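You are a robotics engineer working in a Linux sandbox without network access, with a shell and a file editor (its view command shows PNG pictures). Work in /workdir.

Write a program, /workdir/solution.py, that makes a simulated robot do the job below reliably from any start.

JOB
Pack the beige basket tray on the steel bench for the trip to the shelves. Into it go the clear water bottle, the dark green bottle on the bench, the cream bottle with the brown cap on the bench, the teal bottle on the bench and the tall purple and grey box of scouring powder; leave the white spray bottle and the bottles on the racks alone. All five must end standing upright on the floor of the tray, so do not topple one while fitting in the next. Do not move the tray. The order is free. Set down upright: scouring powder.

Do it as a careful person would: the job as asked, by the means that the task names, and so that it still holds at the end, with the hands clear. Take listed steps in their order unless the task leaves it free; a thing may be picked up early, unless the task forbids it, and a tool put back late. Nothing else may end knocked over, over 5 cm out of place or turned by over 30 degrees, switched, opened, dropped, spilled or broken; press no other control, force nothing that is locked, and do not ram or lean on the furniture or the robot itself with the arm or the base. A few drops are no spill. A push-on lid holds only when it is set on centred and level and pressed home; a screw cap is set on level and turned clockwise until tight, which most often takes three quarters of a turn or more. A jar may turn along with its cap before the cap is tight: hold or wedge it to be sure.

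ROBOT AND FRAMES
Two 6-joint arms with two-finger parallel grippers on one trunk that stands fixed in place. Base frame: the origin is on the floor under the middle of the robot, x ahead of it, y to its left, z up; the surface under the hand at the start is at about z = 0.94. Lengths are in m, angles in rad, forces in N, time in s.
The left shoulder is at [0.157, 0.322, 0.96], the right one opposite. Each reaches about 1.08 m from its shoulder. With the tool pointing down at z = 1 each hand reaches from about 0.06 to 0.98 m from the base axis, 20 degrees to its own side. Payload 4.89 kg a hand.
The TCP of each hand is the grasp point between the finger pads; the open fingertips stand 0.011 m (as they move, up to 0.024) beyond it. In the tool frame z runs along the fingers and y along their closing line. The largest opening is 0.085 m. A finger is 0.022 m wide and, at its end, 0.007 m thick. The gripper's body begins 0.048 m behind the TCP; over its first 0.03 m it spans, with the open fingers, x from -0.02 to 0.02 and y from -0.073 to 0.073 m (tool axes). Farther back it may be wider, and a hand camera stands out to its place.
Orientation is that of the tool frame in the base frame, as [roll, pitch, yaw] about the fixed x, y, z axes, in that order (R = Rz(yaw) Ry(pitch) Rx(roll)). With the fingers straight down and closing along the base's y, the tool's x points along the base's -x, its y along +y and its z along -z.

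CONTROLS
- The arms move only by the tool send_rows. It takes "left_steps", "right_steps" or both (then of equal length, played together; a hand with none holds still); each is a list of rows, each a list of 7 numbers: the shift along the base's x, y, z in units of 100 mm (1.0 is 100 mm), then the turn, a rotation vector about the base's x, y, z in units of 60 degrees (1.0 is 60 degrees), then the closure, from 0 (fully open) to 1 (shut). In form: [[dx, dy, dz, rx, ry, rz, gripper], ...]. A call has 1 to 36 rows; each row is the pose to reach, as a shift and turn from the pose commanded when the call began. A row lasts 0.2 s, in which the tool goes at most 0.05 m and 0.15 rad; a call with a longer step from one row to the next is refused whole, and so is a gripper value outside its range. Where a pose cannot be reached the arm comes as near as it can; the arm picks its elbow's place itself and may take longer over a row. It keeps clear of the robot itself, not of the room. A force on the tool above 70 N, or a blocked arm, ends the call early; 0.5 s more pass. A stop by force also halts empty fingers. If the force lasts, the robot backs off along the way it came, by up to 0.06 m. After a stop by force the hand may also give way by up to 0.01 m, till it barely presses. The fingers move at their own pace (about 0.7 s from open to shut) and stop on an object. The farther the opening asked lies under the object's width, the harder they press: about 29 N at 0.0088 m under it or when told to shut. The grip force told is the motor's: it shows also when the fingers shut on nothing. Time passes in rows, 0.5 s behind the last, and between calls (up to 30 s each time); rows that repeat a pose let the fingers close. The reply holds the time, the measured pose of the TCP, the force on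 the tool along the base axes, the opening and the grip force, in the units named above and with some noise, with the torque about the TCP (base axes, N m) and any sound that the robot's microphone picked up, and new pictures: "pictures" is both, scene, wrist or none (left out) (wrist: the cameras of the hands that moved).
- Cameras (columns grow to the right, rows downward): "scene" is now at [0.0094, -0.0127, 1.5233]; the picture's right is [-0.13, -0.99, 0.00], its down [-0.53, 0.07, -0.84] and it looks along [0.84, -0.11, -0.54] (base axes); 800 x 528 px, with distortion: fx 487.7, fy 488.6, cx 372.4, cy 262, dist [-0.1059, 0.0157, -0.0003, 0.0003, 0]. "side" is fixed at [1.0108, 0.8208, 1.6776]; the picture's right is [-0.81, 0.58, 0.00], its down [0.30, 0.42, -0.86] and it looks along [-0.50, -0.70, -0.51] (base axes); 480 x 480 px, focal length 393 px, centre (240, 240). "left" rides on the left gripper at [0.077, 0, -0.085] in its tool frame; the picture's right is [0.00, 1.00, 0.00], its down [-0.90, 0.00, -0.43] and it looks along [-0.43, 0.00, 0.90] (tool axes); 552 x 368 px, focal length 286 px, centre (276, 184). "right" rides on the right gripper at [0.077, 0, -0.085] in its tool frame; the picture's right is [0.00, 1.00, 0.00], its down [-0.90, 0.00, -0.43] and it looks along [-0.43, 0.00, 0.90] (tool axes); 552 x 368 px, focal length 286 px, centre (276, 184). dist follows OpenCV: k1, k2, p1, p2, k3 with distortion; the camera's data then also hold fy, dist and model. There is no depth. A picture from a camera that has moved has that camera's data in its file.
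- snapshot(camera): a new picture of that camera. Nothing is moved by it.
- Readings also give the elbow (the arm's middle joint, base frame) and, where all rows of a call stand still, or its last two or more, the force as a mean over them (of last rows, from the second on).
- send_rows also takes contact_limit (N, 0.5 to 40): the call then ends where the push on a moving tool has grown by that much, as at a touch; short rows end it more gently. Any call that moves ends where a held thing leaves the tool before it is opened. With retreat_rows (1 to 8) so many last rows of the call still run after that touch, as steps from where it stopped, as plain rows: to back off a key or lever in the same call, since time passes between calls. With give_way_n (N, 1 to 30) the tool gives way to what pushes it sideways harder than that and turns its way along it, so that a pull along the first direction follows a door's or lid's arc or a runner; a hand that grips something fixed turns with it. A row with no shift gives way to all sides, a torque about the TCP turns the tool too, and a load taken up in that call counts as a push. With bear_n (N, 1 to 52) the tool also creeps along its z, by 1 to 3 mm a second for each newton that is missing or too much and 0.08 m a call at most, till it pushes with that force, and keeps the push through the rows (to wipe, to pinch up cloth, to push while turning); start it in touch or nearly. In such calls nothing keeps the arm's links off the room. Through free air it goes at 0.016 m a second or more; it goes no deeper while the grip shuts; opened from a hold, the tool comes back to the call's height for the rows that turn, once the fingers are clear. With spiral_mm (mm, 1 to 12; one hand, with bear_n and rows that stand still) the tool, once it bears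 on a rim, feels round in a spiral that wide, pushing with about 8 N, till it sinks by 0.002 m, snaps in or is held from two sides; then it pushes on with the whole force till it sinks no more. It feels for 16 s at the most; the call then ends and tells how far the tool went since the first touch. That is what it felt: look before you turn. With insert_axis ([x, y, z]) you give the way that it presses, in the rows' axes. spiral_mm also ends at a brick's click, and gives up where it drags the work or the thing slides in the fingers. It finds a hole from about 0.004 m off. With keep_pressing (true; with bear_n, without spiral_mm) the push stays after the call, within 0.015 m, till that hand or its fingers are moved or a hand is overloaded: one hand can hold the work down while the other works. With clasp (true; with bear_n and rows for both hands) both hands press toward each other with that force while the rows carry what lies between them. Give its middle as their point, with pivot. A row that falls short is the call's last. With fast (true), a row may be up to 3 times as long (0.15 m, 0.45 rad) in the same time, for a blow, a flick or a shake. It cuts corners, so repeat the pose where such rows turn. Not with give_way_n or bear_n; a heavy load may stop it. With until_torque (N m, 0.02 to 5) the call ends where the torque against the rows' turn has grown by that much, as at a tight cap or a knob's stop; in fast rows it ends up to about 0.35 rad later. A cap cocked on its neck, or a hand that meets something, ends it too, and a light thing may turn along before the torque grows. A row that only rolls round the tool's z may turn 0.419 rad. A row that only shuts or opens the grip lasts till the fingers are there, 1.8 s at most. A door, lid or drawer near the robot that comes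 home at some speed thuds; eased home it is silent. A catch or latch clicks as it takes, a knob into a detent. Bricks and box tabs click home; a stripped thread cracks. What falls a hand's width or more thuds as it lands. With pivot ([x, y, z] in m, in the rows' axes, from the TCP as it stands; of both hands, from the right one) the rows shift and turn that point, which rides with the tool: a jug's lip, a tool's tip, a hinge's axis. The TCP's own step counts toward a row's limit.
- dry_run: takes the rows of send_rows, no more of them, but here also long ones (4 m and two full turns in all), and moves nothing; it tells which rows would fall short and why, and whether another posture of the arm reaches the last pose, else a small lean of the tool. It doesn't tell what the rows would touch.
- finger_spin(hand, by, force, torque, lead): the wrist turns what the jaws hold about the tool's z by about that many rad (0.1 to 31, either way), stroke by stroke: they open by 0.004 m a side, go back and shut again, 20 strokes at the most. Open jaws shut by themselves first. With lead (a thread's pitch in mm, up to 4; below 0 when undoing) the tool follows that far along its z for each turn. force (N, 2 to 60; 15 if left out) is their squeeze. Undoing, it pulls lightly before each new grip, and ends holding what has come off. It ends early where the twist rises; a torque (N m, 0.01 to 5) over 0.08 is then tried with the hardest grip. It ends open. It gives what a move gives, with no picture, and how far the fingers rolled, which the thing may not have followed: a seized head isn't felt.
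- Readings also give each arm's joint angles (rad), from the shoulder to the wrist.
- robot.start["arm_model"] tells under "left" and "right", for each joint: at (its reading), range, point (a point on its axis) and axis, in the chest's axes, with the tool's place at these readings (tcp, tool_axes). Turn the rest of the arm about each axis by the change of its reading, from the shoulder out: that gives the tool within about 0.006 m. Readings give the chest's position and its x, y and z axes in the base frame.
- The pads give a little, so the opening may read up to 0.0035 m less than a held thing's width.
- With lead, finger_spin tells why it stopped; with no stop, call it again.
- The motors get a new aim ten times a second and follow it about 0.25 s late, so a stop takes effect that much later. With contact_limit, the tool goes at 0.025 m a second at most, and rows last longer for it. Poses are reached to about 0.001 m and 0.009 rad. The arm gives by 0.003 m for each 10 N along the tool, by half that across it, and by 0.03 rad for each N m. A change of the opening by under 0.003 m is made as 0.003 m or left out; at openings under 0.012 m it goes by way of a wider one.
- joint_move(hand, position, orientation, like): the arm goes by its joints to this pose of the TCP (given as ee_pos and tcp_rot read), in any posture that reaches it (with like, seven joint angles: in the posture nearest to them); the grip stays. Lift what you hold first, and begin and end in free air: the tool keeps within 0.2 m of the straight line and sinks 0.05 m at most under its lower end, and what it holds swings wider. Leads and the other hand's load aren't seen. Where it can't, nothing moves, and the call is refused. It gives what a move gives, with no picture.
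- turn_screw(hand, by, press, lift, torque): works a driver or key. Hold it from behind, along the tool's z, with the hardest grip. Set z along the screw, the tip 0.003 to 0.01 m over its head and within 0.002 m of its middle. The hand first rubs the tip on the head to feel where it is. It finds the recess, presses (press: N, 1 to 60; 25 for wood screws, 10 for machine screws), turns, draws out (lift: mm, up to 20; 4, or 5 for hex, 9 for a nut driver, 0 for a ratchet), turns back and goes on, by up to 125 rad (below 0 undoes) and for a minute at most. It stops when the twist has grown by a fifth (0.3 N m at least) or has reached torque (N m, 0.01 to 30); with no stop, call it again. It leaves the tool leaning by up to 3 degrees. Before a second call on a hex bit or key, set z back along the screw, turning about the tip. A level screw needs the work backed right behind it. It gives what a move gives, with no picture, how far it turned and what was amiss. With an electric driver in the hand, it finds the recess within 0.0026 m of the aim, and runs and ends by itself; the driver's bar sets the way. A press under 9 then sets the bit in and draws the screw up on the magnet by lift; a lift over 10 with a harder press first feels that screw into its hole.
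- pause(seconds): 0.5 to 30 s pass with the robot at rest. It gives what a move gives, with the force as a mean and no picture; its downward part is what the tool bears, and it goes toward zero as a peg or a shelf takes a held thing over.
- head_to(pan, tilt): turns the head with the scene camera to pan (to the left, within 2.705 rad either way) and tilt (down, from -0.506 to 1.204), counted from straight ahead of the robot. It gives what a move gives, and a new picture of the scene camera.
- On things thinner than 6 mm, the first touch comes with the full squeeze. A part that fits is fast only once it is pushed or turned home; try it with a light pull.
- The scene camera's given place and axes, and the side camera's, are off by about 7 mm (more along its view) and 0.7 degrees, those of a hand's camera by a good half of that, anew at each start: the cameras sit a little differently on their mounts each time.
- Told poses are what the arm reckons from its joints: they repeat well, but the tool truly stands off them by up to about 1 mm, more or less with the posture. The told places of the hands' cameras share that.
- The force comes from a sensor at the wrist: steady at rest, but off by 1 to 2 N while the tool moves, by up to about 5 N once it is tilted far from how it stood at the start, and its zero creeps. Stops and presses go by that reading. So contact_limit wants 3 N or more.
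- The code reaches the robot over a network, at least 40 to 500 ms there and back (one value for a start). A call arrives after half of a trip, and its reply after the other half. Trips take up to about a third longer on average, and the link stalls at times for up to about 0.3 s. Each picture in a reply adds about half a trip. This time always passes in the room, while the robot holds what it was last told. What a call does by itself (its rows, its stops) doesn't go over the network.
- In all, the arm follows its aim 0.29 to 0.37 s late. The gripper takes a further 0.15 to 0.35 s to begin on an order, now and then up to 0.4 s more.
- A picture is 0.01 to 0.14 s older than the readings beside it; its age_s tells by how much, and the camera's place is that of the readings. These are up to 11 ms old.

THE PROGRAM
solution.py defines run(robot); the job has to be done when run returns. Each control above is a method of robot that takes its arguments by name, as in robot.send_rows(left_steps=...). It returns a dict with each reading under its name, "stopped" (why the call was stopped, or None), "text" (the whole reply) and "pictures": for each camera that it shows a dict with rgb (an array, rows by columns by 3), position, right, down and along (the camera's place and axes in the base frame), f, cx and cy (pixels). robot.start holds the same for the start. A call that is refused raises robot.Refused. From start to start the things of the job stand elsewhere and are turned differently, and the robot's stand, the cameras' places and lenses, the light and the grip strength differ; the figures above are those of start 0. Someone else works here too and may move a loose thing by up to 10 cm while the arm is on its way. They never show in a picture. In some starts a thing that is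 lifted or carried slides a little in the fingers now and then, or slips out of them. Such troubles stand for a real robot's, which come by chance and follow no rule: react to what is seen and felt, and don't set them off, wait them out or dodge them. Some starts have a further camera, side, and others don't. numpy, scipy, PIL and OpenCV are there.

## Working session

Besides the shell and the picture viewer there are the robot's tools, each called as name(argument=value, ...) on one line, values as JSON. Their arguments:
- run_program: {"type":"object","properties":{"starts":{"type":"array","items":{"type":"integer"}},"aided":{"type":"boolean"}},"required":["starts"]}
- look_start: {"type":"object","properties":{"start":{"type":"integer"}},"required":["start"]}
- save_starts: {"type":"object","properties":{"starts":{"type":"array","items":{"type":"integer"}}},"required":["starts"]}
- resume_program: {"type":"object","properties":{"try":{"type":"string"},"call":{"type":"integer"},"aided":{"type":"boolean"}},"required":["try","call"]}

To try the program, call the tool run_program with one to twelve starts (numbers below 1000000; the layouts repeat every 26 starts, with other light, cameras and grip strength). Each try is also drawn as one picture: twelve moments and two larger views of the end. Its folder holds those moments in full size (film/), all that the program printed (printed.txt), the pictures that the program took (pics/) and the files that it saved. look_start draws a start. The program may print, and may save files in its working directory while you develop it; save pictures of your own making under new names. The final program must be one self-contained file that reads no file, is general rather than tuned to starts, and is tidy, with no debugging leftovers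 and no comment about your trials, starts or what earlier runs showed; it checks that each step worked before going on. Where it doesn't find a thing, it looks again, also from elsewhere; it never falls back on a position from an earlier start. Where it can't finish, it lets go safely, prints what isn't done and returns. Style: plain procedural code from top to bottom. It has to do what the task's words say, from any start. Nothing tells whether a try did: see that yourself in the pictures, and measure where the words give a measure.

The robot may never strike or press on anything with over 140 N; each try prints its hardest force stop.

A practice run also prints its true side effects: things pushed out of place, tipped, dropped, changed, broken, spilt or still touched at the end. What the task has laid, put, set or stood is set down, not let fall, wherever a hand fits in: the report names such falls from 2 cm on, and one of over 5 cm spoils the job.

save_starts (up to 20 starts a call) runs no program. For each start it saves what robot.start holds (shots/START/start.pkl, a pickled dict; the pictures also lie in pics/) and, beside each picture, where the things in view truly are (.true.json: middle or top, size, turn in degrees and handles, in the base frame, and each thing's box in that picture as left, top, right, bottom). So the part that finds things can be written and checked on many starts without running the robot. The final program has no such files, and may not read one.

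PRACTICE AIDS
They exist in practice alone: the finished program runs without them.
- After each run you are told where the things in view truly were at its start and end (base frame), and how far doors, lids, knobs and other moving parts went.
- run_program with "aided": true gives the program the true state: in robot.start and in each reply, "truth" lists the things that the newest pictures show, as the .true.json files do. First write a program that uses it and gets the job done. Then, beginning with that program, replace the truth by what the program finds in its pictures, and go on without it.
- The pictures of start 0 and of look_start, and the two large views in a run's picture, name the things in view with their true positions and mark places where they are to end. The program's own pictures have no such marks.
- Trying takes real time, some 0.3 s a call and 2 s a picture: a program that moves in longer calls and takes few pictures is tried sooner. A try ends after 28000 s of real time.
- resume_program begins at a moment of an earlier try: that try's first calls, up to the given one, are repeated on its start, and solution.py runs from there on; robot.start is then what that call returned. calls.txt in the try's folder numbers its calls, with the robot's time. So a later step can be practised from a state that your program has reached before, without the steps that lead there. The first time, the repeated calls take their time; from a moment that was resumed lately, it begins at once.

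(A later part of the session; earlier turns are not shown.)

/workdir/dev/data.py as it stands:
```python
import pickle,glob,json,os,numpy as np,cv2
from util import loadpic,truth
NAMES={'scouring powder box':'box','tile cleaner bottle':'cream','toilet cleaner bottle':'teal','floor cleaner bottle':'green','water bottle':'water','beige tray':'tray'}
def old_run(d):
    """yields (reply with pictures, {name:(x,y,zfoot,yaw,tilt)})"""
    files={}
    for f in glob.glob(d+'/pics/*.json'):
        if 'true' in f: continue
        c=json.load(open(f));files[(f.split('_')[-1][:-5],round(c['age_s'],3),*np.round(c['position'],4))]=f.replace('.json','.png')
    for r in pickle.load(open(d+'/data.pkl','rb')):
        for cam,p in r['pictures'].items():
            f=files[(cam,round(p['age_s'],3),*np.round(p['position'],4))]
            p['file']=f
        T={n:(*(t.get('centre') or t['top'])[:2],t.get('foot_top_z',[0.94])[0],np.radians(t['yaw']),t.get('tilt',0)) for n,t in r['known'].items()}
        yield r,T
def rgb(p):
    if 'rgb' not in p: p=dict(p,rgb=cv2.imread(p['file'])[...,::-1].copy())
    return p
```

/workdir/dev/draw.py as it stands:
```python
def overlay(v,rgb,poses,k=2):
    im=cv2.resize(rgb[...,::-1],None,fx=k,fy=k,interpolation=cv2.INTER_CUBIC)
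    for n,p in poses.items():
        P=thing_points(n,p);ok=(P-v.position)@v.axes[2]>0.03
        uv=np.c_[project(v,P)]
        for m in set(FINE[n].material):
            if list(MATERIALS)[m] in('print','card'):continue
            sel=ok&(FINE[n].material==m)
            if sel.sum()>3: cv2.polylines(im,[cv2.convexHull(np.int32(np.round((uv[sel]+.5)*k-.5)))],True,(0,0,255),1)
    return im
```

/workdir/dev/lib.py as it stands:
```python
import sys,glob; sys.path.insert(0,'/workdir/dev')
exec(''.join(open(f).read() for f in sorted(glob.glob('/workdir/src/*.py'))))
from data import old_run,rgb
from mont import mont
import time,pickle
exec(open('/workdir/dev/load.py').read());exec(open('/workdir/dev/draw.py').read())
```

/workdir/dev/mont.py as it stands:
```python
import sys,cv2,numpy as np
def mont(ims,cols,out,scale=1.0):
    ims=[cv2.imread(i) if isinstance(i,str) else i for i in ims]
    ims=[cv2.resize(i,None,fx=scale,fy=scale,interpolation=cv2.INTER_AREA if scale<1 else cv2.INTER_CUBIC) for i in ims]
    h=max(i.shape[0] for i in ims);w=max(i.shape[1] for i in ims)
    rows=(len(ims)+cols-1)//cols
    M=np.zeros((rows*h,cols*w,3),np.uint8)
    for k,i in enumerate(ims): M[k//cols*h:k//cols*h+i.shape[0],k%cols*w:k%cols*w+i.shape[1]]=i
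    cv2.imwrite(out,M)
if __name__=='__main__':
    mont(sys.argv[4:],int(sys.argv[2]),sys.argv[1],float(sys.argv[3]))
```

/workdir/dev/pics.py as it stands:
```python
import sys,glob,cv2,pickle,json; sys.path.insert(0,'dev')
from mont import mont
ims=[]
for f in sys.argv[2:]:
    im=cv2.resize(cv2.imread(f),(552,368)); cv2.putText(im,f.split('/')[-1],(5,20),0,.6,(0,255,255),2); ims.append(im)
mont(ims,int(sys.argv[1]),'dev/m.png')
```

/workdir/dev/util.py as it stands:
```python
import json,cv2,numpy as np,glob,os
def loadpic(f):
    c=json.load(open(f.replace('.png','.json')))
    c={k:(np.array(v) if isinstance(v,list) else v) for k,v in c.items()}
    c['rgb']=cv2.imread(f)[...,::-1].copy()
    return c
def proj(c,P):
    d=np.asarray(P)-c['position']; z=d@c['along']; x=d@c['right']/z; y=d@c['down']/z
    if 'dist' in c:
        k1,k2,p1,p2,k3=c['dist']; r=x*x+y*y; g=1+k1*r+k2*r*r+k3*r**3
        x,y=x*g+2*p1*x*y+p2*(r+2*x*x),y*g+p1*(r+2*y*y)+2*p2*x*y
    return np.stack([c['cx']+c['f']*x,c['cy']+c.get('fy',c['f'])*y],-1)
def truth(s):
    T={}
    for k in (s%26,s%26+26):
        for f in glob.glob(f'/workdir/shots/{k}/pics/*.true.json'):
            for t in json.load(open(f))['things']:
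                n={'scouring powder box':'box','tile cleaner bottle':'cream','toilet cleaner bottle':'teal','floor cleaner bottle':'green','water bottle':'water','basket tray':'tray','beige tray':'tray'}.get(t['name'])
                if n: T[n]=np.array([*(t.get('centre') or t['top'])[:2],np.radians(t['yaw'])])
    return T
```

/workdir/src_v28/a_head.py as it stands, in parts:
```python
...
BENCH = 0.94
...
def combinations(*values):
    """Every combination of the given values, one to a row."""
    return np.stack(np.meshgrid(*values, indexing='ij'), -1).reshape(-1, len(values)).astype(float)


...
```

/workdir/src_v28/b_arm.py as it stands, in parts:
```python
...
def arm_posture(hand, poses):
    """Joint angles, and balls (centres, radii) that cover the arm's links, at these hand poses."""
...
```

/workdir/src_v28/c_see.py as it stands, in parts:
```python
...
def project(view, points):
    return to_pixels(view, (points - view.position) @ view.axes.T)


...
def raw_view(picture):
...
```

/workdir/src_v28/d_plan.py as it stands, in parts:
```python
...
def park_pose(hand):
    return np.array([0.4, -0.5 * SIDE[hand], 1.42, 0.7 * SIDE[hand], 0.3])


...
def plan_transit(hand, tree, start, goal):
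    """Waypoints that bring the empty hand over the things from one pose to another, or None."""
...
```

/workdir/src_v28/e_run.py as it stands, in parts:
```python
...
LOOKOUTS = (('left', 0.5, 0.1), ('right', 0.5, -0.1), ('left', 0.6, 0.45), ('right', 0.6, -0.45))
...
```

run_program(starts=[236,237,238,239,240,241,242,243,244,245,246,247])

```text
start 236: the program ran to its end; ended at 280 s after 107 calls; force stops 0; side effects: none; picture: runs/028_start236/film.png
truly, at the start (base frame, m): scouring powder box middle [0.831, 0.303, 1.04], turned -114.0 degrees; beige tray top [0.601, 0.0, 0.943], turned -107.0 degrees; tile cleaner bottle middle [0.876, -0.159, 1.051], turned 26.0 degrees; toilet cleaner bottle middle [0.793, -0.357, 1.051], turned -100.0 degrees; floor cleaner bottle middle [0.591, -0.279, 1.051], turned 102.0 degrees; water bottle middle [0.565, 0.36, 1.046], turned -129.0 degrees; bottle cap middle [0.591, -0.279, 1.156], turned 102.0 degrees; lid middle [0.565, 0.36, 1.15], turned -129.0 degrees; basket tray middle [0.601, 0.0, 0.978], turned -107.0 degrees; bottle cap middle [0.793, -0.357, 1.156], turned -100.0 degrees
truly, at the end (base frame, m): scouring powder box middle [0.683, 0.072, 1.043], turned 160.0 degrees; beige tray top [0.601, 0.0, 0.943], turned -107.0 degrees; tile cleaner bottle middle [0.632, -0.019, 1.054], turned -25.0 degrees; toilet cleaner bottle middle [0.623, -0.114, 1.054], turned -33.0 degrees; floor cleaner bottle middle [0.504, -0.066, 1.054], turned 99.0 degrees; water bottle middle [0.567, 0.111, 1.049], turned -132.0 degrees
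truly, parts that move: print key slides from 0 (shut) to 3 (open) mm: -0 at the start, -0 to -0 on the way, -0 at the end; printer switch turns from 8 (shut) to -8 (open) degrees: 8 at the start, 8 to 8 on the way, 8 at the end; price checker switch turns from 8 (shut) to -8 (open) degrees: 8 at the start, 8 to 8 on the way, 8 at the end; printer lid turns from 0 (shut) to 100 (open) degrees: -0 at the start, -0 to -0 on the way, -0 at the end; kitchen scale tare button slides from 0 (shut) to 2 (open) mm: -0 at the start, -0 to -0 on the way, -0 at the end; top drawer unit drawer slides from 0 (shut) to 465 (open) mm: 0 at the start, 0 to 0 on the way, 0 at the end
All five things stand upright in the tray.

start 237: the program ran to its end; ended at 256 s after 106 calls; force stops 0; side effects: none; picture: runs/028_start237/film.png
truly, at the start (base frame, m): scouring powder box middle [0.573, 0.295, 1.04], turned -69.0 degrees; beige tray top [0.65, -0.05, 0.943], turned -90.0 degrees; tile cleaner bottle middle [0.876, -0.189, 1.051], turned 180.0 degrees; toilet cleaner bottle middle [0.902, -0.422, 1.051], turned -144.0 degrees; floor cleaner bottle middle [0.726, -0.321, 1.051], turned 91.0 degrees; water bottle middle [0.462, 0.218, 1.046], turned 162.0 degrees; lid middle [0.462, 0.218, 1.15], turned 162.0 degrees; bottle cap middle [0.726, -0.321, 1.156], turned 91.0 degrees; basket tray middle [0.65, -0.05, 0.978], turned -90.0 degrees
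truly, at the end (base frame, m): scouring powder box middle [0.59, -0.002, 1.043], turned -94.0 degrees; beige tray top [0.65, -0.05, 0.943], turned -90.0 degrees; tile cleaner bottle middle [0.706, -0.051, 1.054], turned 142.0 degrees; toilet cleaner bottle middle [0.708, -0.15, 1.054], turned 158.0 degrees; floor cleaner bottle middle [0.575, -0.144, 1.054], turned 110.0 degrees; water bottle middle [0.725, 0.051, 1.049], turned 135.0 degrees
truly, parts that move: print key slides from 0 (shut) to 3 (open) mm: -0 at the start, -0 to -0 on the way, -0 at the end; printer switch turns from 8 (shut) to -8 (open) degrees: 8 at the start, 8 to 8 on the way, 8 at the end; price checker switch turns from 8 (shut) to -8 (open) degrees: 8 at the start, 8 to 8 on the way, 8 at the end; printer lid turns from 0 (shut) to 100 (open) degrees: -0 at the start, -0 to -0 on the way, -0 at the end; top drawer unit drawer slides from 0 (shut) to 465 (open) mm: 0 at the start, 0 to 0 on the way, 0 at the end
All five things stand upright in the tray.

start 238: the program ran to its end; ended at 265 s after 106 calls; force stops 0; side effects: none; picture: runs/028_start238/film.png
truly, at the start (base frame, m): scouring powder box middle [0.805, 0.245, 1.04], turned 119.0 degrees; beige tray top [0.65, -0.05, 0.943], turned -90.0 degrees; tile cleaner bottle middle [0.94, -0.22, 1.051], turned 133.0 degrees; toilet cleaner bottle middle [0.759, -0.509, 1.051], turned -12.0 degrees; floor cleaner bottle middle [0.63, -0.529, 1.051], turned 52.0 degrees; water bottle middle [0.69, 0.193, 1.046], turned -83.0 degrees; bottle cap middle [0.63, -0.529, 1.156], turned 52.0 degrees; bottle cap middle [0.759, -0.509, 1.156], turned -12.0 degrees; basket tray middle [0.65, -0.05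, 0.978], turned -90.0 degrees
truly, at the end (base frame, m): scouring powder box middle [0.716, 0.044, 1.043], turned 179.0 degrees; beige tray top [0.65, -0.05, 0.943], turned -90.0 degrees; tile cleaner bottle middle [0.701, -0.062, 1.054], turned 161.0 degrees; toilet cleaner bottle middle [0.707, -0.153, 1.054], turned -4.0 degrees; floor cleaner bottle middle [0.582, -0.133, 1.054], turned 80.0 degrees; water bottle middle [0.585, 0.051, 1.049], turned -86.0 degrees
truly, parts that move: print key slides from 0 (shut) to 3 (open) mm: -0 at the start, -0 to -0 on the way, -0 at the end; printer switch turns from 8 (shut) to -8 (open) degrees: 8 at the start, 8 to 8 on the way, 8 at the end; price checker switch turns from 8 (shut) to -8 (open) degrees: 8 at the start, 8 to 8 on the way, 8 at the end; printer lid turns from 0 (shut) to 100 (open) degrees: -0 at the start, -0 to -0 on the way, -0 at the end; top drawer unit drawer slides from 0 (shut) to 465 (open) mm: 0 at the start, 0 to 0 on the way, 0 at the end
All five things stand upright in the tray.

start 239: the program ran to its end; ended at 268 s after 109 calls; force stops 0; side effects: none; picture: runs/028_start239/film.png
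truly, at the start (base frame, m): scouring powder box middle [0.902, 0.24, 1.04], turned -165.0 degrees; beige tray top [0.578, 0.073, 0.943], turned -78.0 degrees; tile cleaner bottle middle [0.929, -0.06, 1.051], turned -134.0 degrees; toilet cleaner bottle middle [0.918, -0.381, 1.051], turned 51.0 degrees; floor cleaner bottle middle [0.595, -0.448, 1.051], turned -27.0 degrees; water bottle middle [0.607, 0.398, 1.046], turned -117.0 degrees; bottle cap middle [0.595, -0.448, 1.156], turned -27.0 degrees; lid middle [0.607, 0.398, 1.15], turned -117.0 degrees; basket tray middle [0.578, 0.073, 0.978], turned -78.0 degrees
truly, at the end (base frame, m): scouring powder box middle [0.62, 0.176, 1.043], turned 102.0 degrees; beige tray top [0.578, 0.073, 0.943], turned -78.0 degrees; tile cleaner bottle middle [0.627, 0.076, 1.054], turned 177.0 degrees; toilet cleaner bottle middle [0.651, -0.014, 1.054], turned 12.0 degrees; floor cleaner bottle middle [0.525, -0.015, 1.054], turned -66.0 degrees; water bottle middle [0.489, 0.16, 1.049], turned -120.0 degrees; lid middle [0.489, 0.16, 1.153], turned -120.0 degrees
truly, parts that move: print key slides from 0 (shut) to 3 (open) mm: -0 at the start, -0 to -0 on the way, -0 at the end; printer switch turns from 8 (shut) to -8 (open) degrees: 8 at the start, 8 to 8 on the way, 8 at the end; price checker switch turns from 8 (shut) to -8 (open) degrees: 8 at the start, 8 to 8 on the way, 8 at the end; printer lid turns from 0 (shut) to 100 (open) degrees: -0 at the start, -0 to -0 on the way, -0 at the end; kitchen scale tare button slides from 0 (shut) to 2 (open) mm: -0 at the start, -0 to -0 on the way, -0 at the end; top drawer unit drawer slides from 0 (shut) to 465 (open) mm: 0 at the start, 0 to 0 on the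 way, 0 at the end
All five things stand upright in the tray.

start 240: the program ran to its end; ended at 283 s after 120 calls; force stops 0; side effects: none; picture: runs/028_start240/film.png
truly, at the start (base frame, m): scouring powder box middle [0.574, 0.355, 1.04], turned -46.0 degrees; beige tray top [0.748, -0.007, 0.943], turned -88.0 degrees; tile cleaner bottle middle [0.986, 0.116, 1.051], turned 164.0 degrees; toilet cleaner bottle middle [0.886, -0.277, 1.051], turned -12.0 degrees; floor cleaner bottle middle [0.555, -0.475, 1.051], turned -116.0 degrees; water bottle middle [0.529, 0.11, 1.046], turned 128.0 degrees; lid middle [0.529, 0.11, 1.15], turned 128.0 degrees; bottle cap middle [0.555, -0.475, 1.156], turned -116.0 degrees; basket tray middle [0.748, -0.007, 0.978], turned -88.0 degrees
truly, at the end (base frame, m): scouring powder box middle [0.733, 0.08, 1.043], turned -19.0 degrees; tile cleaner bottle middle [0.824, 0.02, 1.054], turned 87.0 degrees; toilet cleaner bottle middle [0.814, -0.101, 1.054], turned -38.0 degrees; floor cleaner bottle middle [0.696, -0.121, 1.054], turned -175.0 degrees; water bottle middle [0.683, -0.025, 1.049], turned 147.0 degrees
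truly, parts that move: price checker switch turns from 8 (shut) to -8 (open) degrees: 8 at the start, 8 to 8 on the way, 8 at the end; kitchen scale tare button slides from 0 (shut) to 2 (open) mm: -0 at the start, -0 to -0 on the way, -0 at the end; print key slides from 0 (shut) to 3 (open) mm: -0 at the start, -0 to -0 on the way, -0 at the end; top drawer unit drawer slides from 0 (shut) to 465 (open) mm: 0 at the start, 0 to 0 on the way, 0 at the end; printer switch turns from 8 (shut) to -8 (open) degrees: 8 at the start, 8 to 8 on the way, 8 at the end; printer lid turns from 0 (shut) to 100 (open) degrees: -0 at the start, -0 to -0 on the way, -0 at the end
All five things stand upright in the tray.

start 241: the program ran to its end; ended at 268 s after 113 calls; force stops 0; side effects: none; picture: runs/028_start241/film.png
truly, at the start (base frame, m): scouring powder box middle [0.78, 0.183, 1.04], turned -21.0 degrees; beige tray top [0.569, -0.082, 0.943], turned 2.0 degrees; tile cleaner bottle middle [0.897, 0.034, 1.051], turned -116.0 degrees; toilet cleaner bottle middle [0.733, -0.392, 1.051], turned 156.0 degrees; floor cleaner bottle middle [0.595, -0.286, 1.051], turned 1.0 degrees; water bottle middle [0.47, 0.316, 1.046], turned -69.0 degrees; bottle cap middle [0.595, -0.286, 1.156], turned 1.0 degrees; basket tray middle [0.569, -0.082, 0.978], turned 2.0 degrees; bottle cap middle [0.733, -0.392, 1.156], turned 156.0 degrees; lid middle [0.47, 0.316, 1.15], turned -69.0 degrees; bottle cap middle [0.897, 0.034, 1.156], turned -116.0 degrees
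truly, at the end (base frame, m): scouring powder box middle [0.597, -0.024, 1.043], turned -6.0 degrees; beige tray top [0.569, -0.082, 0.943], turned 2.0 degrees; tile cleaner bottle middle [0.678, -0.119, 1.054], turned -90.0 degrees; toilet cleaner bottle middle [0.577, -0.139, 1.054], turned 126.0 degrees; floor cleaner bottle middle [0.473, -0.15, 1.054], turned -54.0 degrees; water bottle middle [0.476, -0.02, 1.049], turned -71.0 degrees; bottle cap middle [0.473, -0.15, 1.159], turned -54.0 degrees
truly, parts that move: price checker switch turns from 8 (shut) to -8 (open) degrees: 8 at the start, 8 to 8 on the way, 8 at the end; print key slides from 0 (shut) to 3 (open) mm: -0 at the start, -0 to -0 on the way, -0 at the end; printer switch turns from 8 (shut) to -8 (open) degrees: 8 at the start, 8 to 8 on the way, 8 at the end; top drawer unit drawer slides from 0 (shut) to 465 (open) mm: 0 at the start, 0 to 0 on the way, 0 at the end; kitchen scale tare button slides from 0 (shut) to 2 (open) mm: -0 at the start, -0 to -0 on the way, -0 at the end
All five things stand upright in the tray.

start 242: the program ran to its end; ended at 322 s after 121 calls; force stops 0; side effects: none; picture: runs/028_start242/film.png
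truly, at the start (base frame, m): scouring powder box middle [0.531, 0.333, 1.04], turned -9.0 degrees; beige tray top [0.525, -0.022, 0.943], turned 4.0 degrees; tile cleaner bottle middle [0.884, 0.012, 1.051], turned 137.0 degrees; toilet cleaner bottle middle [0.689, -0.464, 1.051], turned -7.0 degrees; floor cleaner bottle middle [0.444, -0.37, 1.051], turned -57.0 degrees; water bottle middle [0.546, 0.217, 1.046], turned -12.0 degrees; lid middle [0.546, 0.217, 1.15], turned -12.0 degrees; bottle cap middle [0.444, -0.37, 1.156], turned -57.0 degrees; bottle cap middle [0.689, -0.464, 1.156], turned -7.0 degrees; basket tray middle [0.525, -0.022, 0.978], turned 4.0 degrees; bottle cap middle [0.884, 0.012, 1.156], turned 137.0 degrees
truly, at the end (base frame, m): scouring powder box middle [0.437, 0.031, 1.043], turned 0.0 degrees; beige tray top [0.525, -0.022, 0.943], turned 4.0 degrees; tile cleaner bottle middle [0.633, -0.064, 1.054], turned 102.0 degrees; toilet cleaner bottle middle [0.529, -0.076, 1.054], turned -65.0 degrees; floor cleaner bottle middle [0.429, -0.088, 1.054], turned -73.0 degrees; water bottle middle [0.565, 0.045, 1.049], turned -12.0 degrees
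truly, parts that move: price checker switch turns from 8 (shut) to -8 (open) degrees: 8 at the start, 8 to 8 on the way, 8 at the end; print key slides from 0 (shut) to 3 (open) mm: -0 at the start, -0 to -0 on the way, -0 at the end; printer switch turns from 8 (shut) to -8 (open) degrees: 8 at the start, 8 to 8 on the way, 8 at the end; top drawer unit drawer slides from 0 (shut) to 465 (open) mm: 0 at the start, 0 to 0 on the way, 0 at the end
All five things stand upright in the tray.

start 243: the program ran to its end; ended at 272 s after 106 calls; force stops 0; side effects: none; picture: runs/028_start243/film.png
truly, at the start (base frame, m): scouring powder box middle [0.727, 0.283, 1.04], turned -157.0 degrees; beige tray top [0.582, -0.18, 0.943], turned 112.0 degrees; tile cleaner bottle middle [0.868, -0.226, 1.051], turned -166.0 degrees; toilet cleaner bottle middle [0.568, -0.601, 1.051], turned 43.0 degrees; floor cleaner bottle middle [0.539, -0.492, 1.051], turned -155.0 degrees; water bottle middle [0.407, 0.19, 1.046], turned -175.0 degrees; bottle cap middle [0.539, -0.492, 1.156], turned -155.0 degrees; lid middle [0.407, 0.19, 1.15], turned -175.0 degrees; bottle cap middle [0.568, -0.601, 1.156], turned 43.0 degrees; basket tray middle [0.582, -0.18, 0.978], turned 112.0 degrees; bottle cap middle [0.868, -0.226, 1.156], turned -166.0 degrees
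truly, at the end (base frame, m): scouring powder box middle [0.605, -0.074, 1.043], turned -161.0 degrees; beige tray top [0.582, -0.18, 0.943], turned 112.0 degrees; tile cleaner bottle middle [0.633, -0.178, 1.054], turned -177.0 degrees; toilet cleaner bottle middle [0.53, -0.249, 1.054], turned 108.0 degrees; floor cleaner bottle middle [0.647, -0.27, 1.054], turned -158.0 degrees; water bottle middle [0.488, -0.117, 1.049], turned 163.0 degrees; bottle cap middle [0.53, -0.249, 1.159], turned 108.0 degrees; bottle cap middle [0.647, -0.27, 1.159], turned -158.0 degrees
truly, parts that move: print key slides from 0 (shut) to 3 (open) mm: -0 at the start, -0 to -0 on the way, -0 at the end; printer switch turns from 8 (shut) to -8 (open) degrees: 8 at the start, 8 to 8 on the way, 8 at the end; price checker switch turns from 8 (shut) to -8 (open) degrees: 8 at the start, 8 to 8 on the way, 8 at the end; printer lid turns from 0 (shut) to 100 (open) degrees: -0 at the start, -0 to -0 on the way, -0 at the end; kitchen scale tare button slides from 0 (shut) to 2 (open) mm: -0 at the start, -0 to -0 on the way, -0 at the end; top drawer unit drawer slides from 0 (shut) to 465 (open) mm: 0 at the start, 0 to 0 on the way, 0 at the end
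All five things stand upright in the tray.

start 244: the program ran to its end; ended at 253 s after 106 calls; force stops 0; side effects: none; picture: runs/028_start244/film.png
truly, at the start (base frame, m): scouring powder box middle [0.915, 0.209, 1.04], turned -68.0 degrees; beige tray top [0.595, -0.043, 0.943], turned 39.0 degrees; tile cleaner bottle middle [0.936, 0.031, 1.051], turned 140.0 degrees; toilet cleaner bottle middle [0.898, -0.203, 1.051], turned 94.0 degrees; floor cleaner bottle middle [0.572, -0.324, 1.051], turned 167.0 degrees; water bottle middle [0.501, 0.251, 1.046], turned -138.0 degrees; bottle cap middle [0.572, -0.324, 1.156], turned 167.0 degrees; lid middle [0.501, 0.251, 1.15], turned -138.0 degrees; basket tray middle [0.595, -0.043, 0.978], turned 39.0 degrees
truly, at the end (base frame, m): scouring powder box middle [0.626, 0.061, 1.043], turned -145.0 degrees; beige tray top [0.595, -0.043, 0.943], turned 39.0 degrees; tile cleaner bottle middle [0.702, -0.027, 1.054], turned 165.0 degrees; toilet cleaner bottle middle [0.619, -0.093, 1.054], turned 143.0 degrees; floor cleaner bottle middle [0.55, -0.153, 1.054], turned 131.0 degrees; water bottle middle [0.488, -0.044, 1.049], turned -142.0 degrees
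truly, parts that move: price checker switch turns from 8 (shut) to -8 (open) degrees: 8 at the start, 8 to 8 on the way, 8 at the end; print key slides from 0 (shut) to 3 (open) mm: -0 at the start, -0 to -0 on the way, -0 at the end; printer switch turns from 8 (shut) to -8 (open) degrees: 8 at the start, 8 to 8 on the way, 8 at the end; kitchen scale tare button slides from 0 (shut) to 2 (open) mm: -0 at the start, -0 to -0 on the way, -0 at the end; printer lid turns from 0 (shut) to 100 (open) degrees: -0 at the start, -0 to -0 on the way, -0 at the end
All five things stand upright in the tray.

start 245: the program ran to its end; ended at 294 s after 106 calls; force stops 0; side effects: none; picture: runs/028_start245/film.png
truly, at the start (base frame, m): scouring powder box middle [0.574, 0.395, 1.04], turned -30.0 degrees; beige tray top [0.65, -0.05, 0.943], turned -90.0 degrees; tile cleaner bottle middle [0.956, 0.058, 1.051], turned -106.0 degrees; toilet cleaner bottle middle [0.842, -0.426, 1.051], turned -79.0 degrees; floor cleaner bottle middle [0.488, -0.306, 1.051], turned 139.0 degrees; water bottle middle [0.553, 0.21, 1.046], turned 43.0 degrees; bottle cap middle [0.488, -0.306, 1.156], turned 139.0 degrees; lid middle [0.553, 0.21, 1.15], turned 43.0 degrees; bottle cap middle [0.842, -0.426, 1.156], turned -79.0 degrees; basket tray middle [0.65, -0.05, 0.978], turned -90.0 degrees
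truly, at the end (base frame, m): scouring powder box middle [0.597, 0.006, 1.043], turned -28.0 degrees; beige tray top [0.65, -0.05, 0.943], turned -90.0 degrees; tile cleaner bottle middle [0.7, -0.058, 1.054], turned -164.0 degrees; toilet cleaner bottle middle [0.7, -0.157, 1.054], turned 0.0 degrees; floor cleaner bottle middle [0.58, -0.134, 1.054], turned 104.0 degrees; water bottle middle [0.719, 0.049, 1.049], turned 39.0 degrees
truly, parts that move: price checker switch turns from 8 (shut) to -8 (open) degrees: 8 at the start, 8 to 8 on the way, 8 at the end; print key slides from 0 (shut) to 3 (open) mm: -0 at the start, -0 to -0 on the way, -0 at the end; printer switch turns from 8 (shut) to -8 (open) degrees: 8 at the start, 8 to 8 on the way, 8 at the end; top drawer unit drawer slides from 0 (shut) to 465 (open) mm: 0 at the start, 0 to 0 on the way, 0 at the end
All five things stand upright in the tray.

start 246: the program ran to its end; ended at 454 s after 145 calls; force stops 0; side effects: spare floor cleaner tipped; spare floor cleaner on the floor; spare floor cleaner/cap on the floor; spare floor cleaner was dropped, not set down; picture: runs/028_start246/film.png
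truly, at the start (base frame, m): scouring powder box middle [0.905, 0.403, 1.04], turned 7.0 degrees; beige tray top [0.619, -0.144, 0.943], turned 135.0 degrees; tile cleaner bottle middle [0.935, 0.117, 1.051], turned 123.0 degrees; toilet cleaner bottle middle [0.749, -0.5, 1.051], turned 20.0 degrees; floor cleaner bottle middle [0.467, -0.475, 1.051], turned 22.0 degrees; water bottle middle [0.586, 0.398, 1.046], turned 116.0 degrees; bottle cap middle [0.467, -0.475, 1.156], turned 22.0 degrees; lid middle [0.586, 0.398, 1.15], turned 116.0 degrees; basket tray middle [0.619, -0.144, 0.978], turned 135.0 degrees; bottle cap middle [0.749, -0.5, 1.156], turned 20.0 degrees
truly, at the end (base frame, m): scouring powder box middle [0.628, -0.065, 1.043], turned -43.0 degrees; beige tray top [0.619, -0.144, 0.943], turned 135.0 degrees; tile cleaner bottle middle [0.727, -0.152, 1.054], turned 152.0 degrees; toilet cleaner bottle middle [0.66, -0.252, 1.054], turned 48.0 degrees; floor cleaner bottle middle [0.27, -0.347, 0.023], turned -88.0 degrees; water bottle middle [0.503, -0.12, 1.049], turned 93.0 degrees; bottle cap middle [0.66, -0.252, 1.159], turned 48.0 degrees
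truly, parts that move: price checker switch turns from 8 (shut) to -8 (open) degrees: 8 at the start, 8 to 8 on the way, 8 at the end; kitchen scale tare button slides from 0 (shut) to 2 (open) mm: -0 at the start, -0 to -0 on the way, -0 at the end; print key slides from 0 (shut) to 3 (open) mm: -0 at the start, -0 to -0 on the way, -0 at the end; top drawer unit drawer slides from 0 (shut) to 465 (open) mm: 0 at the start, 0 to 0 on the way, 0 at the end
Not standing in the tray: green

start 247: the program ran to its end; ended at 281 s after 106 calls; force stops 0; side effects: none; picture: runs/028_start247/film.png
truly, at the start (base frame, m): scouring powder box middle [0.694, 0.266, 1.04], turned -13.0 degrees; beige tray top [0.506, -0.008, 0.943], turned -175.0 degrees; tile cleaner bottle middle [0.884, 0.106, 1.051], turned -129.0 degrees; toilet cleaner bottle middle [0.861, -0.31, 1.051], turned -12.0 degrees; floor cleaner bottle middle [0.479, -0.273, 1.051], turned -68.0 degrees; water bottle middle [0.501, 0.248, 1.046], turned -91.0 degrees; lid middle [0.501, 0.248, 1.15], turned -91.0 degrees; bottle cap middle [0.479, -0.273, 1.156], turned -68.0 degrees; basket tray middle [0.506, -0.008, 0.978], turned -175.0 degrees
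truly, at the end (base frame, m): scouring powder box middle [0.525, 0.045, 1.043], turned -18.0 degrees; beige tray top [0.506, -0.008, 0.943], turned -175.0 degrees; tile cleaner bottle middle [0.615, -0.02, 1.054], turned -88.0 degrees; toilet cleaner bottle middle [0.518, -0.078, 1.054], turned -24.0 degrees; floor cleaner bottle middle [0.405, -0.076, 1.054], turned -85.0 degrees; water bottle middle [0.404, 0.052, 1.049], turned -94.0 degrees
truly, parts that move: price checker switch turns from 8 (shut) to -8 (open) degrees: 8 at the start, 8 to 8 on the way, 8 at the end; print key slides from 0 (shut) to 3 (open) mm: -0 at the start, -0 to -0 on the way, -0 at the end; printer switch turns from 8 (shut) to -8 (open) degrees: 8 at the start, 8 to 8 on the way, 8 at the end; top drawer unit drawer slides from 0 (shut) to 465 (open) mm: 0 at the start, 0 to 0 on the way, 0 at the end; printer lid turns from 0 (shut) to 100 (open) degrees: -0 at the start, -0 to -0 on the way, -0 at the end
All five things stand upright in the tray.
```

```bash
cd /workdir && wc -l runs/028_start246/calls.txt; sed -n 60,125p runs/028_start246/calls.txt | cut -c1-200; ls runs/028_start246 runs/028_start246/film
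```

```text
145 runs/028_start246/calls.txt
60 180.8 s snapshot
61 187.8 s send_rows
62 190.0 s send_rows
63 193.2 s send_rows
64 196.7 s send_rows
65 197.1 s snapshot
66 197.6 s snapshot
67 198.2 s snapshot
68 204.8 s send_rows
69 205.1 s snapshot
70 205.7 s snapshot
71 209.1 s send_rows
72 214.9 s send_rows
73 215.3 s snapshot
74 218.4 s send_rows
75 220.4 s send_rows
76 222.2 s send_rows
77 225.3 s send_rows
78 225.7 s snapshot
79 226.3 s snapshot
80 226.8 s snapshot
81 238.7 s send_rows
82 239.1 s snapshot
83 239.7 s snapshot
84 243.4 s send_rows
85 249.0 s send_rows
86 249.4 s snapshot
87 252.1 s send_rows
88 255.2 s send_rows
89 257.1 s send_rows
90 260.0 s send_rows
91 260.3 s snapshot
92 260.9 s snapshot
93 261.5 s snapshot
94 268.9 s head_to
95 269.4 s snapshot
96 271.2 s head_to
97 271.8 s snapshot
98 280.2 s head_to
99 280.7 s snapshot
100 282.7 s head_to
101 283.3 s snapshot
102 292.0 s head_to
103 292.5 s snapshot
104 294.5 s head_to
105 295.1 s snapshot
106 318.7 s head_to
107 319.3 s snapshot
108 321.3 s head_to
109 321.9 s snapshot
110 350.5 s send_rows
111 350.9 s snapshot
112 351.4 s snapshot
113 355.8 s send_rows
114 361.4 s send_rows
115 361.8 s snapshot
116 365.1 s send_rows
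117 368.7 s send_rows
118 369.1 s snapshot
119 369.7 s snapshot
120 377.6 s send_rows
121 378.0 s snapshot
122 378.6 s snapshot
123 385.4 s send_rows
124 387.7 s send_rows
125 390.9 s send_rows
runs/028_start246:
calls.txt
film
film.png
pics
printed.txt
solution.py

runs/028_start246/film:
00_0s.png
01_59s.png
02_98s.png
03_144s.png
04_206s.png
05_269s.png
06_319s.png
07_351s.png
08_405s.png
09_418s.png
10_432s.png
11_454s.png
```

View /workdir/runs/028_start246/film.png

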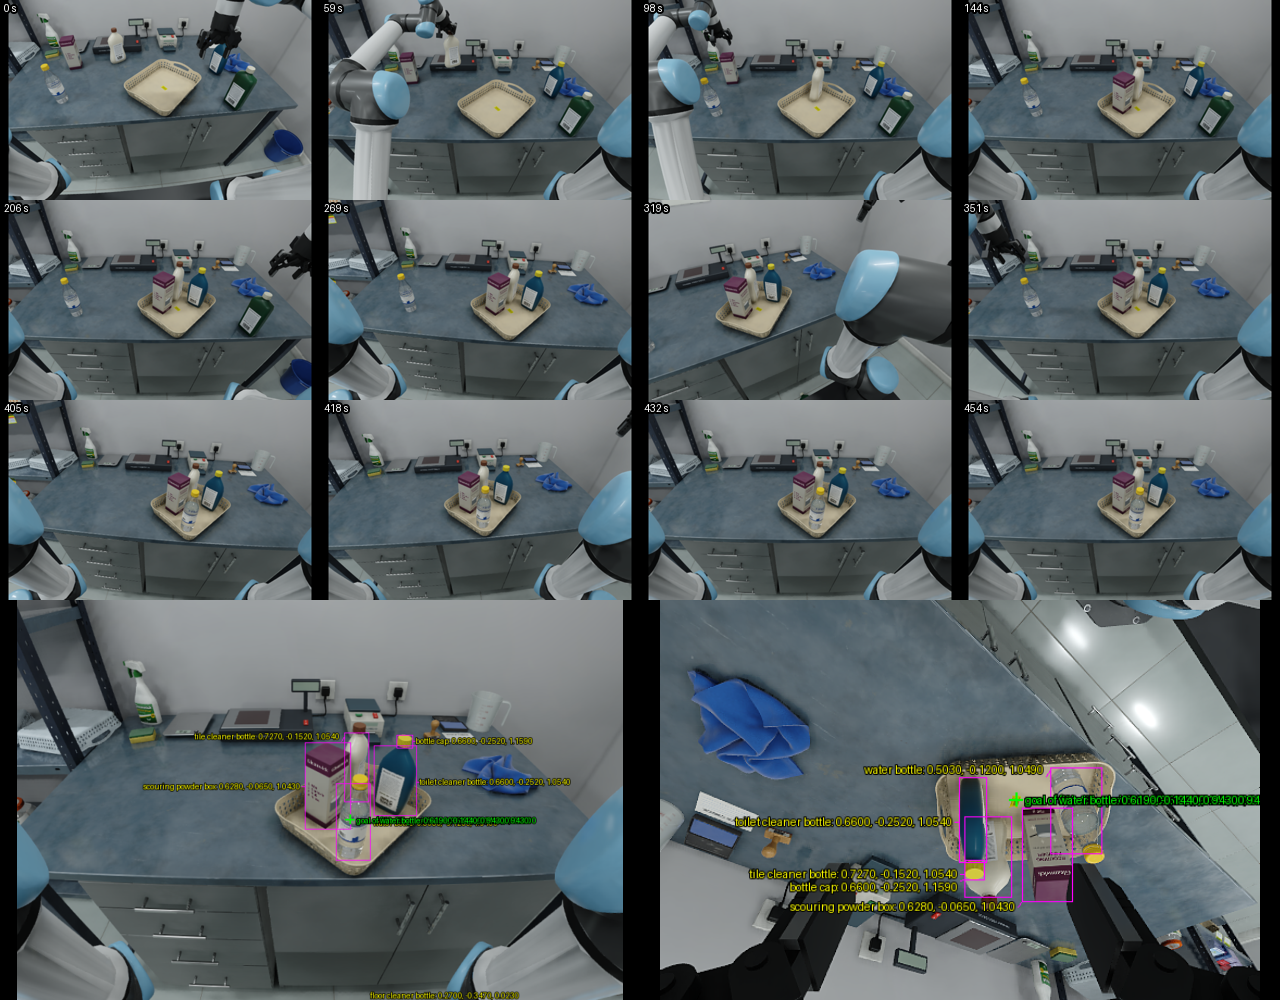

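```bash
cd /workdir && P=runs/028_start246/pics; ls $P | grep png | sed -n 28,50p | tr '\n' ' '; python3 dev/pics.py 3 $P/073_right.png $P/078_scene.png $P/082_right.png $P/086_right.png $P/091_scene.png $P/093_right.png
cat > dev/t_look.py <<'EOF'
exec(open('dev/lib.py').read())
e=cKDTree(np.zeros((1,3)))
for hand,x,y in LOOKOUTS:
    g=np.array([x,y,1.42,0,0.05]); print(hand,x,y,arm_posture(hand,g)[0].round(2),plan_transit(hand,e,park_pose(hand),g) is not None)
print(arm_posture('left',park_pose('left'))[0].round(2))
EOF
python3 dev/t_look.py
```

```text
061_right.png 064_right.png 065_scene.png 069_right.png 072_right.png 073_scene.png 075_right.png 076_scene.png 082_scene.png 083_left.png 084_right.png 086_right.png 087_scene.png 090_right.png 096_scene.png 097_left.png 098_right.png 101_right.png 102_scene.png 105_right.png 111_scene.png 112_left.png 113_right.png left 0.5 0.1 [0.39 0.44 0.21 0.7  1.59 0.39] False
right 0.5 -0.1 [0.39 0.44 0.21 0.7  1.59 0.39] False
left 0.6 0.45 [-0.31  0.4   0.27  0.72  1.56 -0.31] False
right 0.6 -0.45 [-0.31  0.4   0.27  0.72  1.56 -0.31] False
[-0.86 -0.23  1.01  0.79  1.27 -1.56][ WARN:0@0.019] global loadsave.cpp:275 findDecoder imread_('runs/028_start246/pics/073_right.png'): can't open/read file: check file path/integrity
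Traceback (most recent call last):
  File "/workdir/dev/pics.py", line 5, in <module>
    im=cv2.resize(cv2.imread(f),(552,368)); cv2.putText(im,f.split('/')[-1],(5,20),0,.6,(0,255,255),2); ims.append(im)
cv2.error: OpenCV(4.12.0) /io/opencv/modules/imgproc/src/resize.cpp:4208: error: (-215:Assertion failed) !ssize.empty() in function 'resize'
```

View /workdir/dev/m.png

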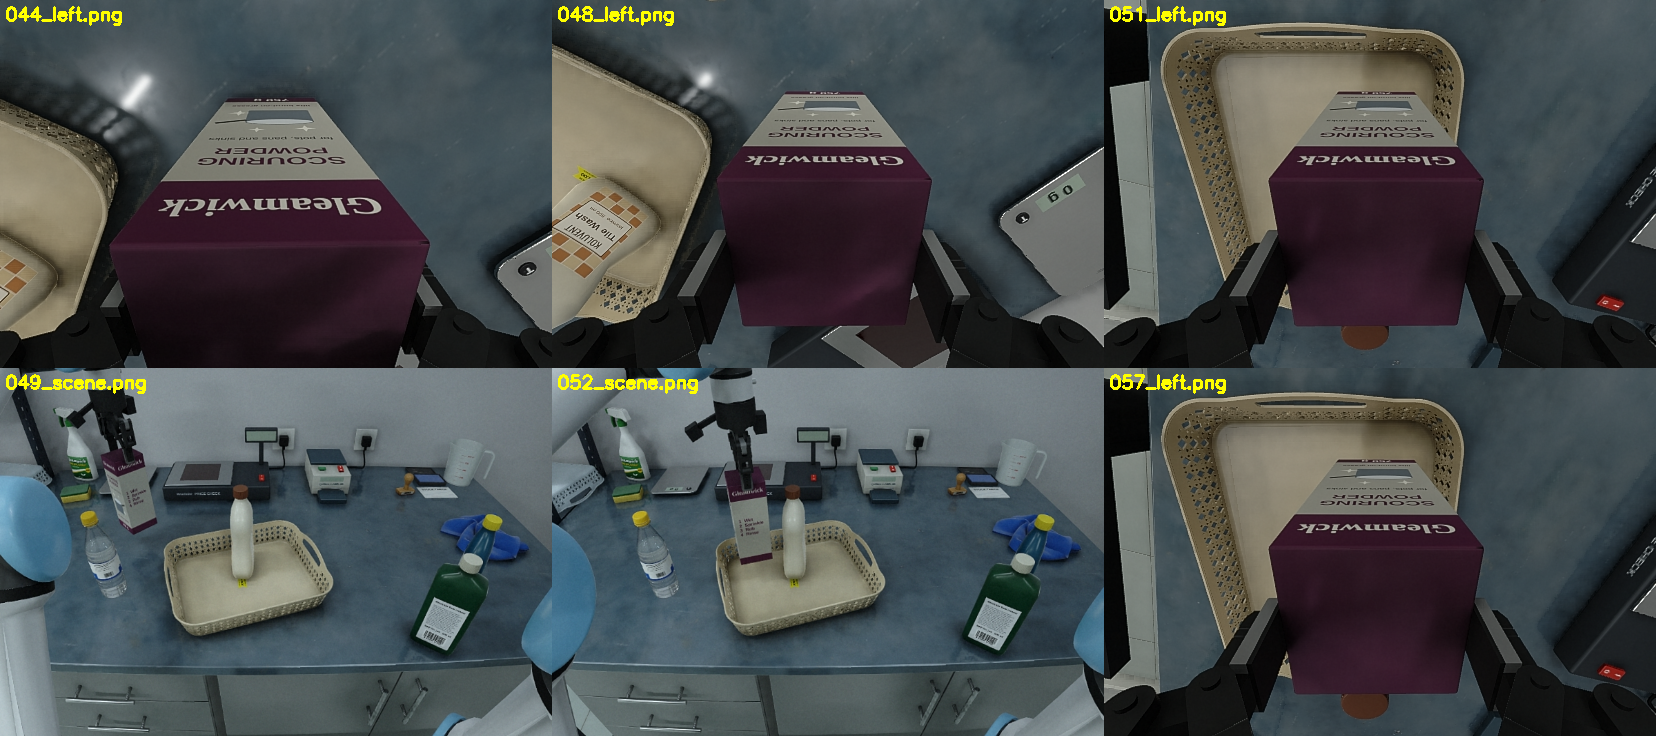

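```bash
cd /workdir && P=runs/028_start246/pics; python3 dev/pics.py 3 $P/086_right.png $P/090_right.png $P/096_scene.png $P/101_right.png $P/105_right.png $P/111_scene.png
```

```text
(no output)
```

View /workdir/dev/m.png

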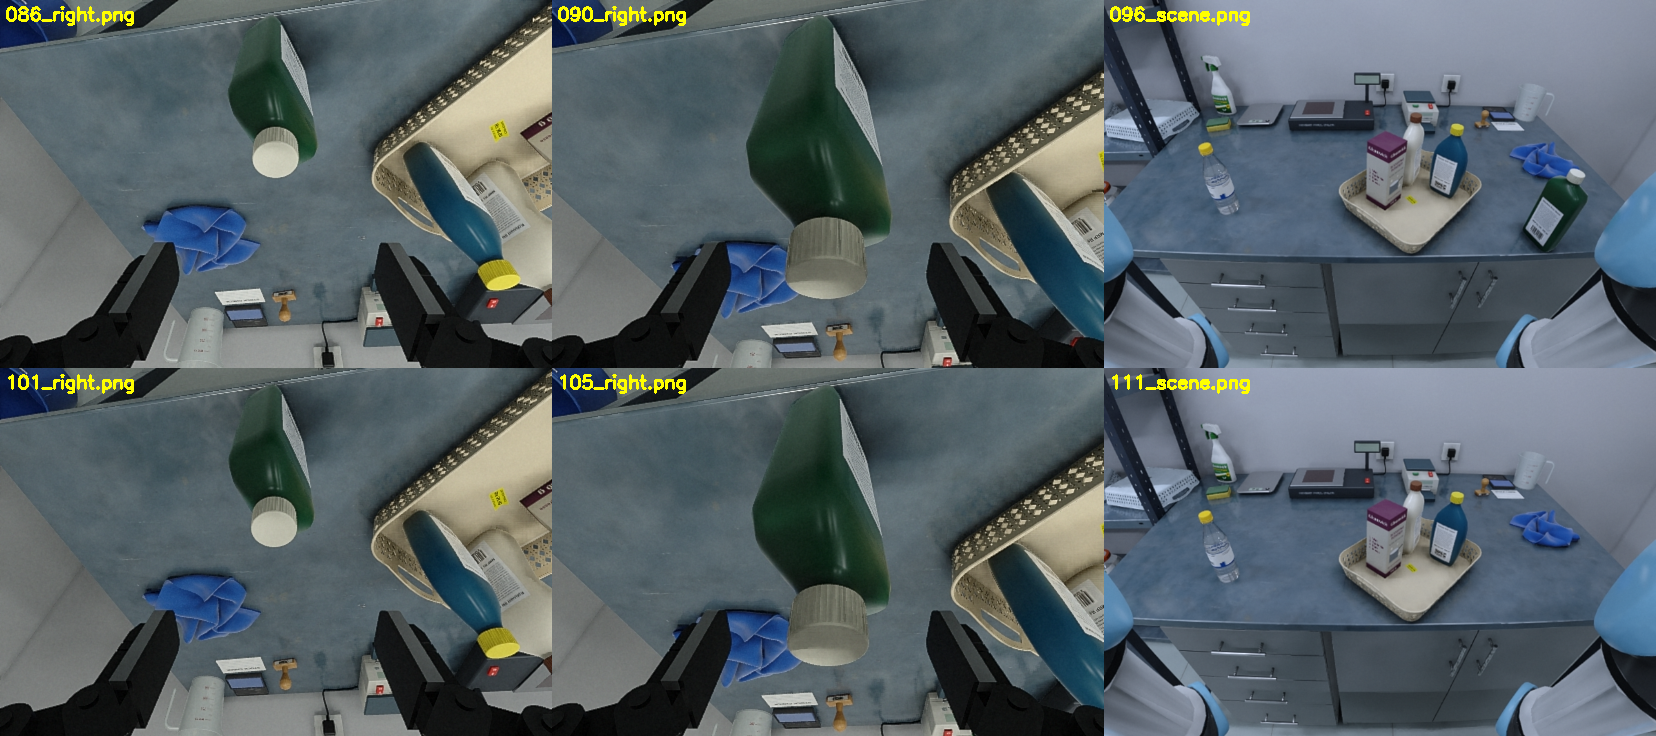

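```bash
cd /workdir && ls shots | tr '\n' ' '; cat dev/data.py | head -40; cat > dev/t_edge.py <<'EOF'
exec(open('dev/lib.py').read())
import json
ims=[]
for d in sorted(glob.glob('runs/028_*'))+sorted(glob.glob('runs/026_*')):
    f=sorted(glob.glob(d+'/pics/00[5]_scene.json'))[0];p=json.load(open(f));p['file']=f.replace('.json','.png')
    im=cv2.imread(p['file']);p['rgb']=im[...,::-1]
    v=raw_view(p)
    xs,ys=np.arange(1.2,0.25,-0.004),np.arange(0.8,-0.8,-0.004)
    P=combinations(xs,ys,BENCH);c,r=project(v,P)
    top=cv2.remap(im,np.float32(c).reshape(len(xs),-1),np.float32(r).reshape(len(xs),-1),cv2.INTER_LINEAR)
    for x in (0.3,0.4,0.5): cv2.line(top,(0,int((1.2-x)/.004)),(400,int((1.2-x)/.004)),(0,0,255),1)
    cv2.putText(top,d[-3:],(5,20),0,.6,(0,255,255),2);ims.append(top)
mont(ims,4,'dev/m.png')
EOF
python3 dev/t_edge.py
```

```text
0 1 10 11 12 13 14 15 16 17 18 19 2 20 21 22 23 24 25 26 27 28 29 3 30 31 32 33 34 35 36 37 38 39 4 5 6 7 8 9 import pickle,glob,json,os,numpy as np,cv2
from util import loadpic,truth
NAMES={'scouring powder box':'box','tile cleaner bottle':'cream','toilet cleaner bottle':'teal','floor cleaner bottle':'green','water bottle':'water','beige tray':'tray'}
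def old_run(d):
    """yields (reply with pictures, {name:(x,y,zfoot,yaw,tilt)})"""
    files={}
    for f in glob.glob(d+'/pics/*.json'):
        if 'true' in f: continue
        c=json.load(open(f));files[(f.split('_')[-1][:-5],round(c['age_s'],3),*np.round(c['position'],4))]=f.replace('.json','.png')
    for r in pickle.load(open(d+'/data.pkl','rb')):
        for cam,p in r['pictures'].items():
            f=files[(cam,round(p['age_s'],3),*np.round(p['position'],4))]
            p['file']=f
        T={n:(*(t.get('centre') or t['top'])[:2],t.get('foot_top_z',[0.94])[0],np.radians(t['yaw']),t.get('tilt',0)) for n,t in r['known'].items()}
        yield r,T
def rgb(p):
    if 'rgb' not in p: p=dict(p,rgb=cv2.imread(p['file'])[...,::-1].copy())
    return p
```

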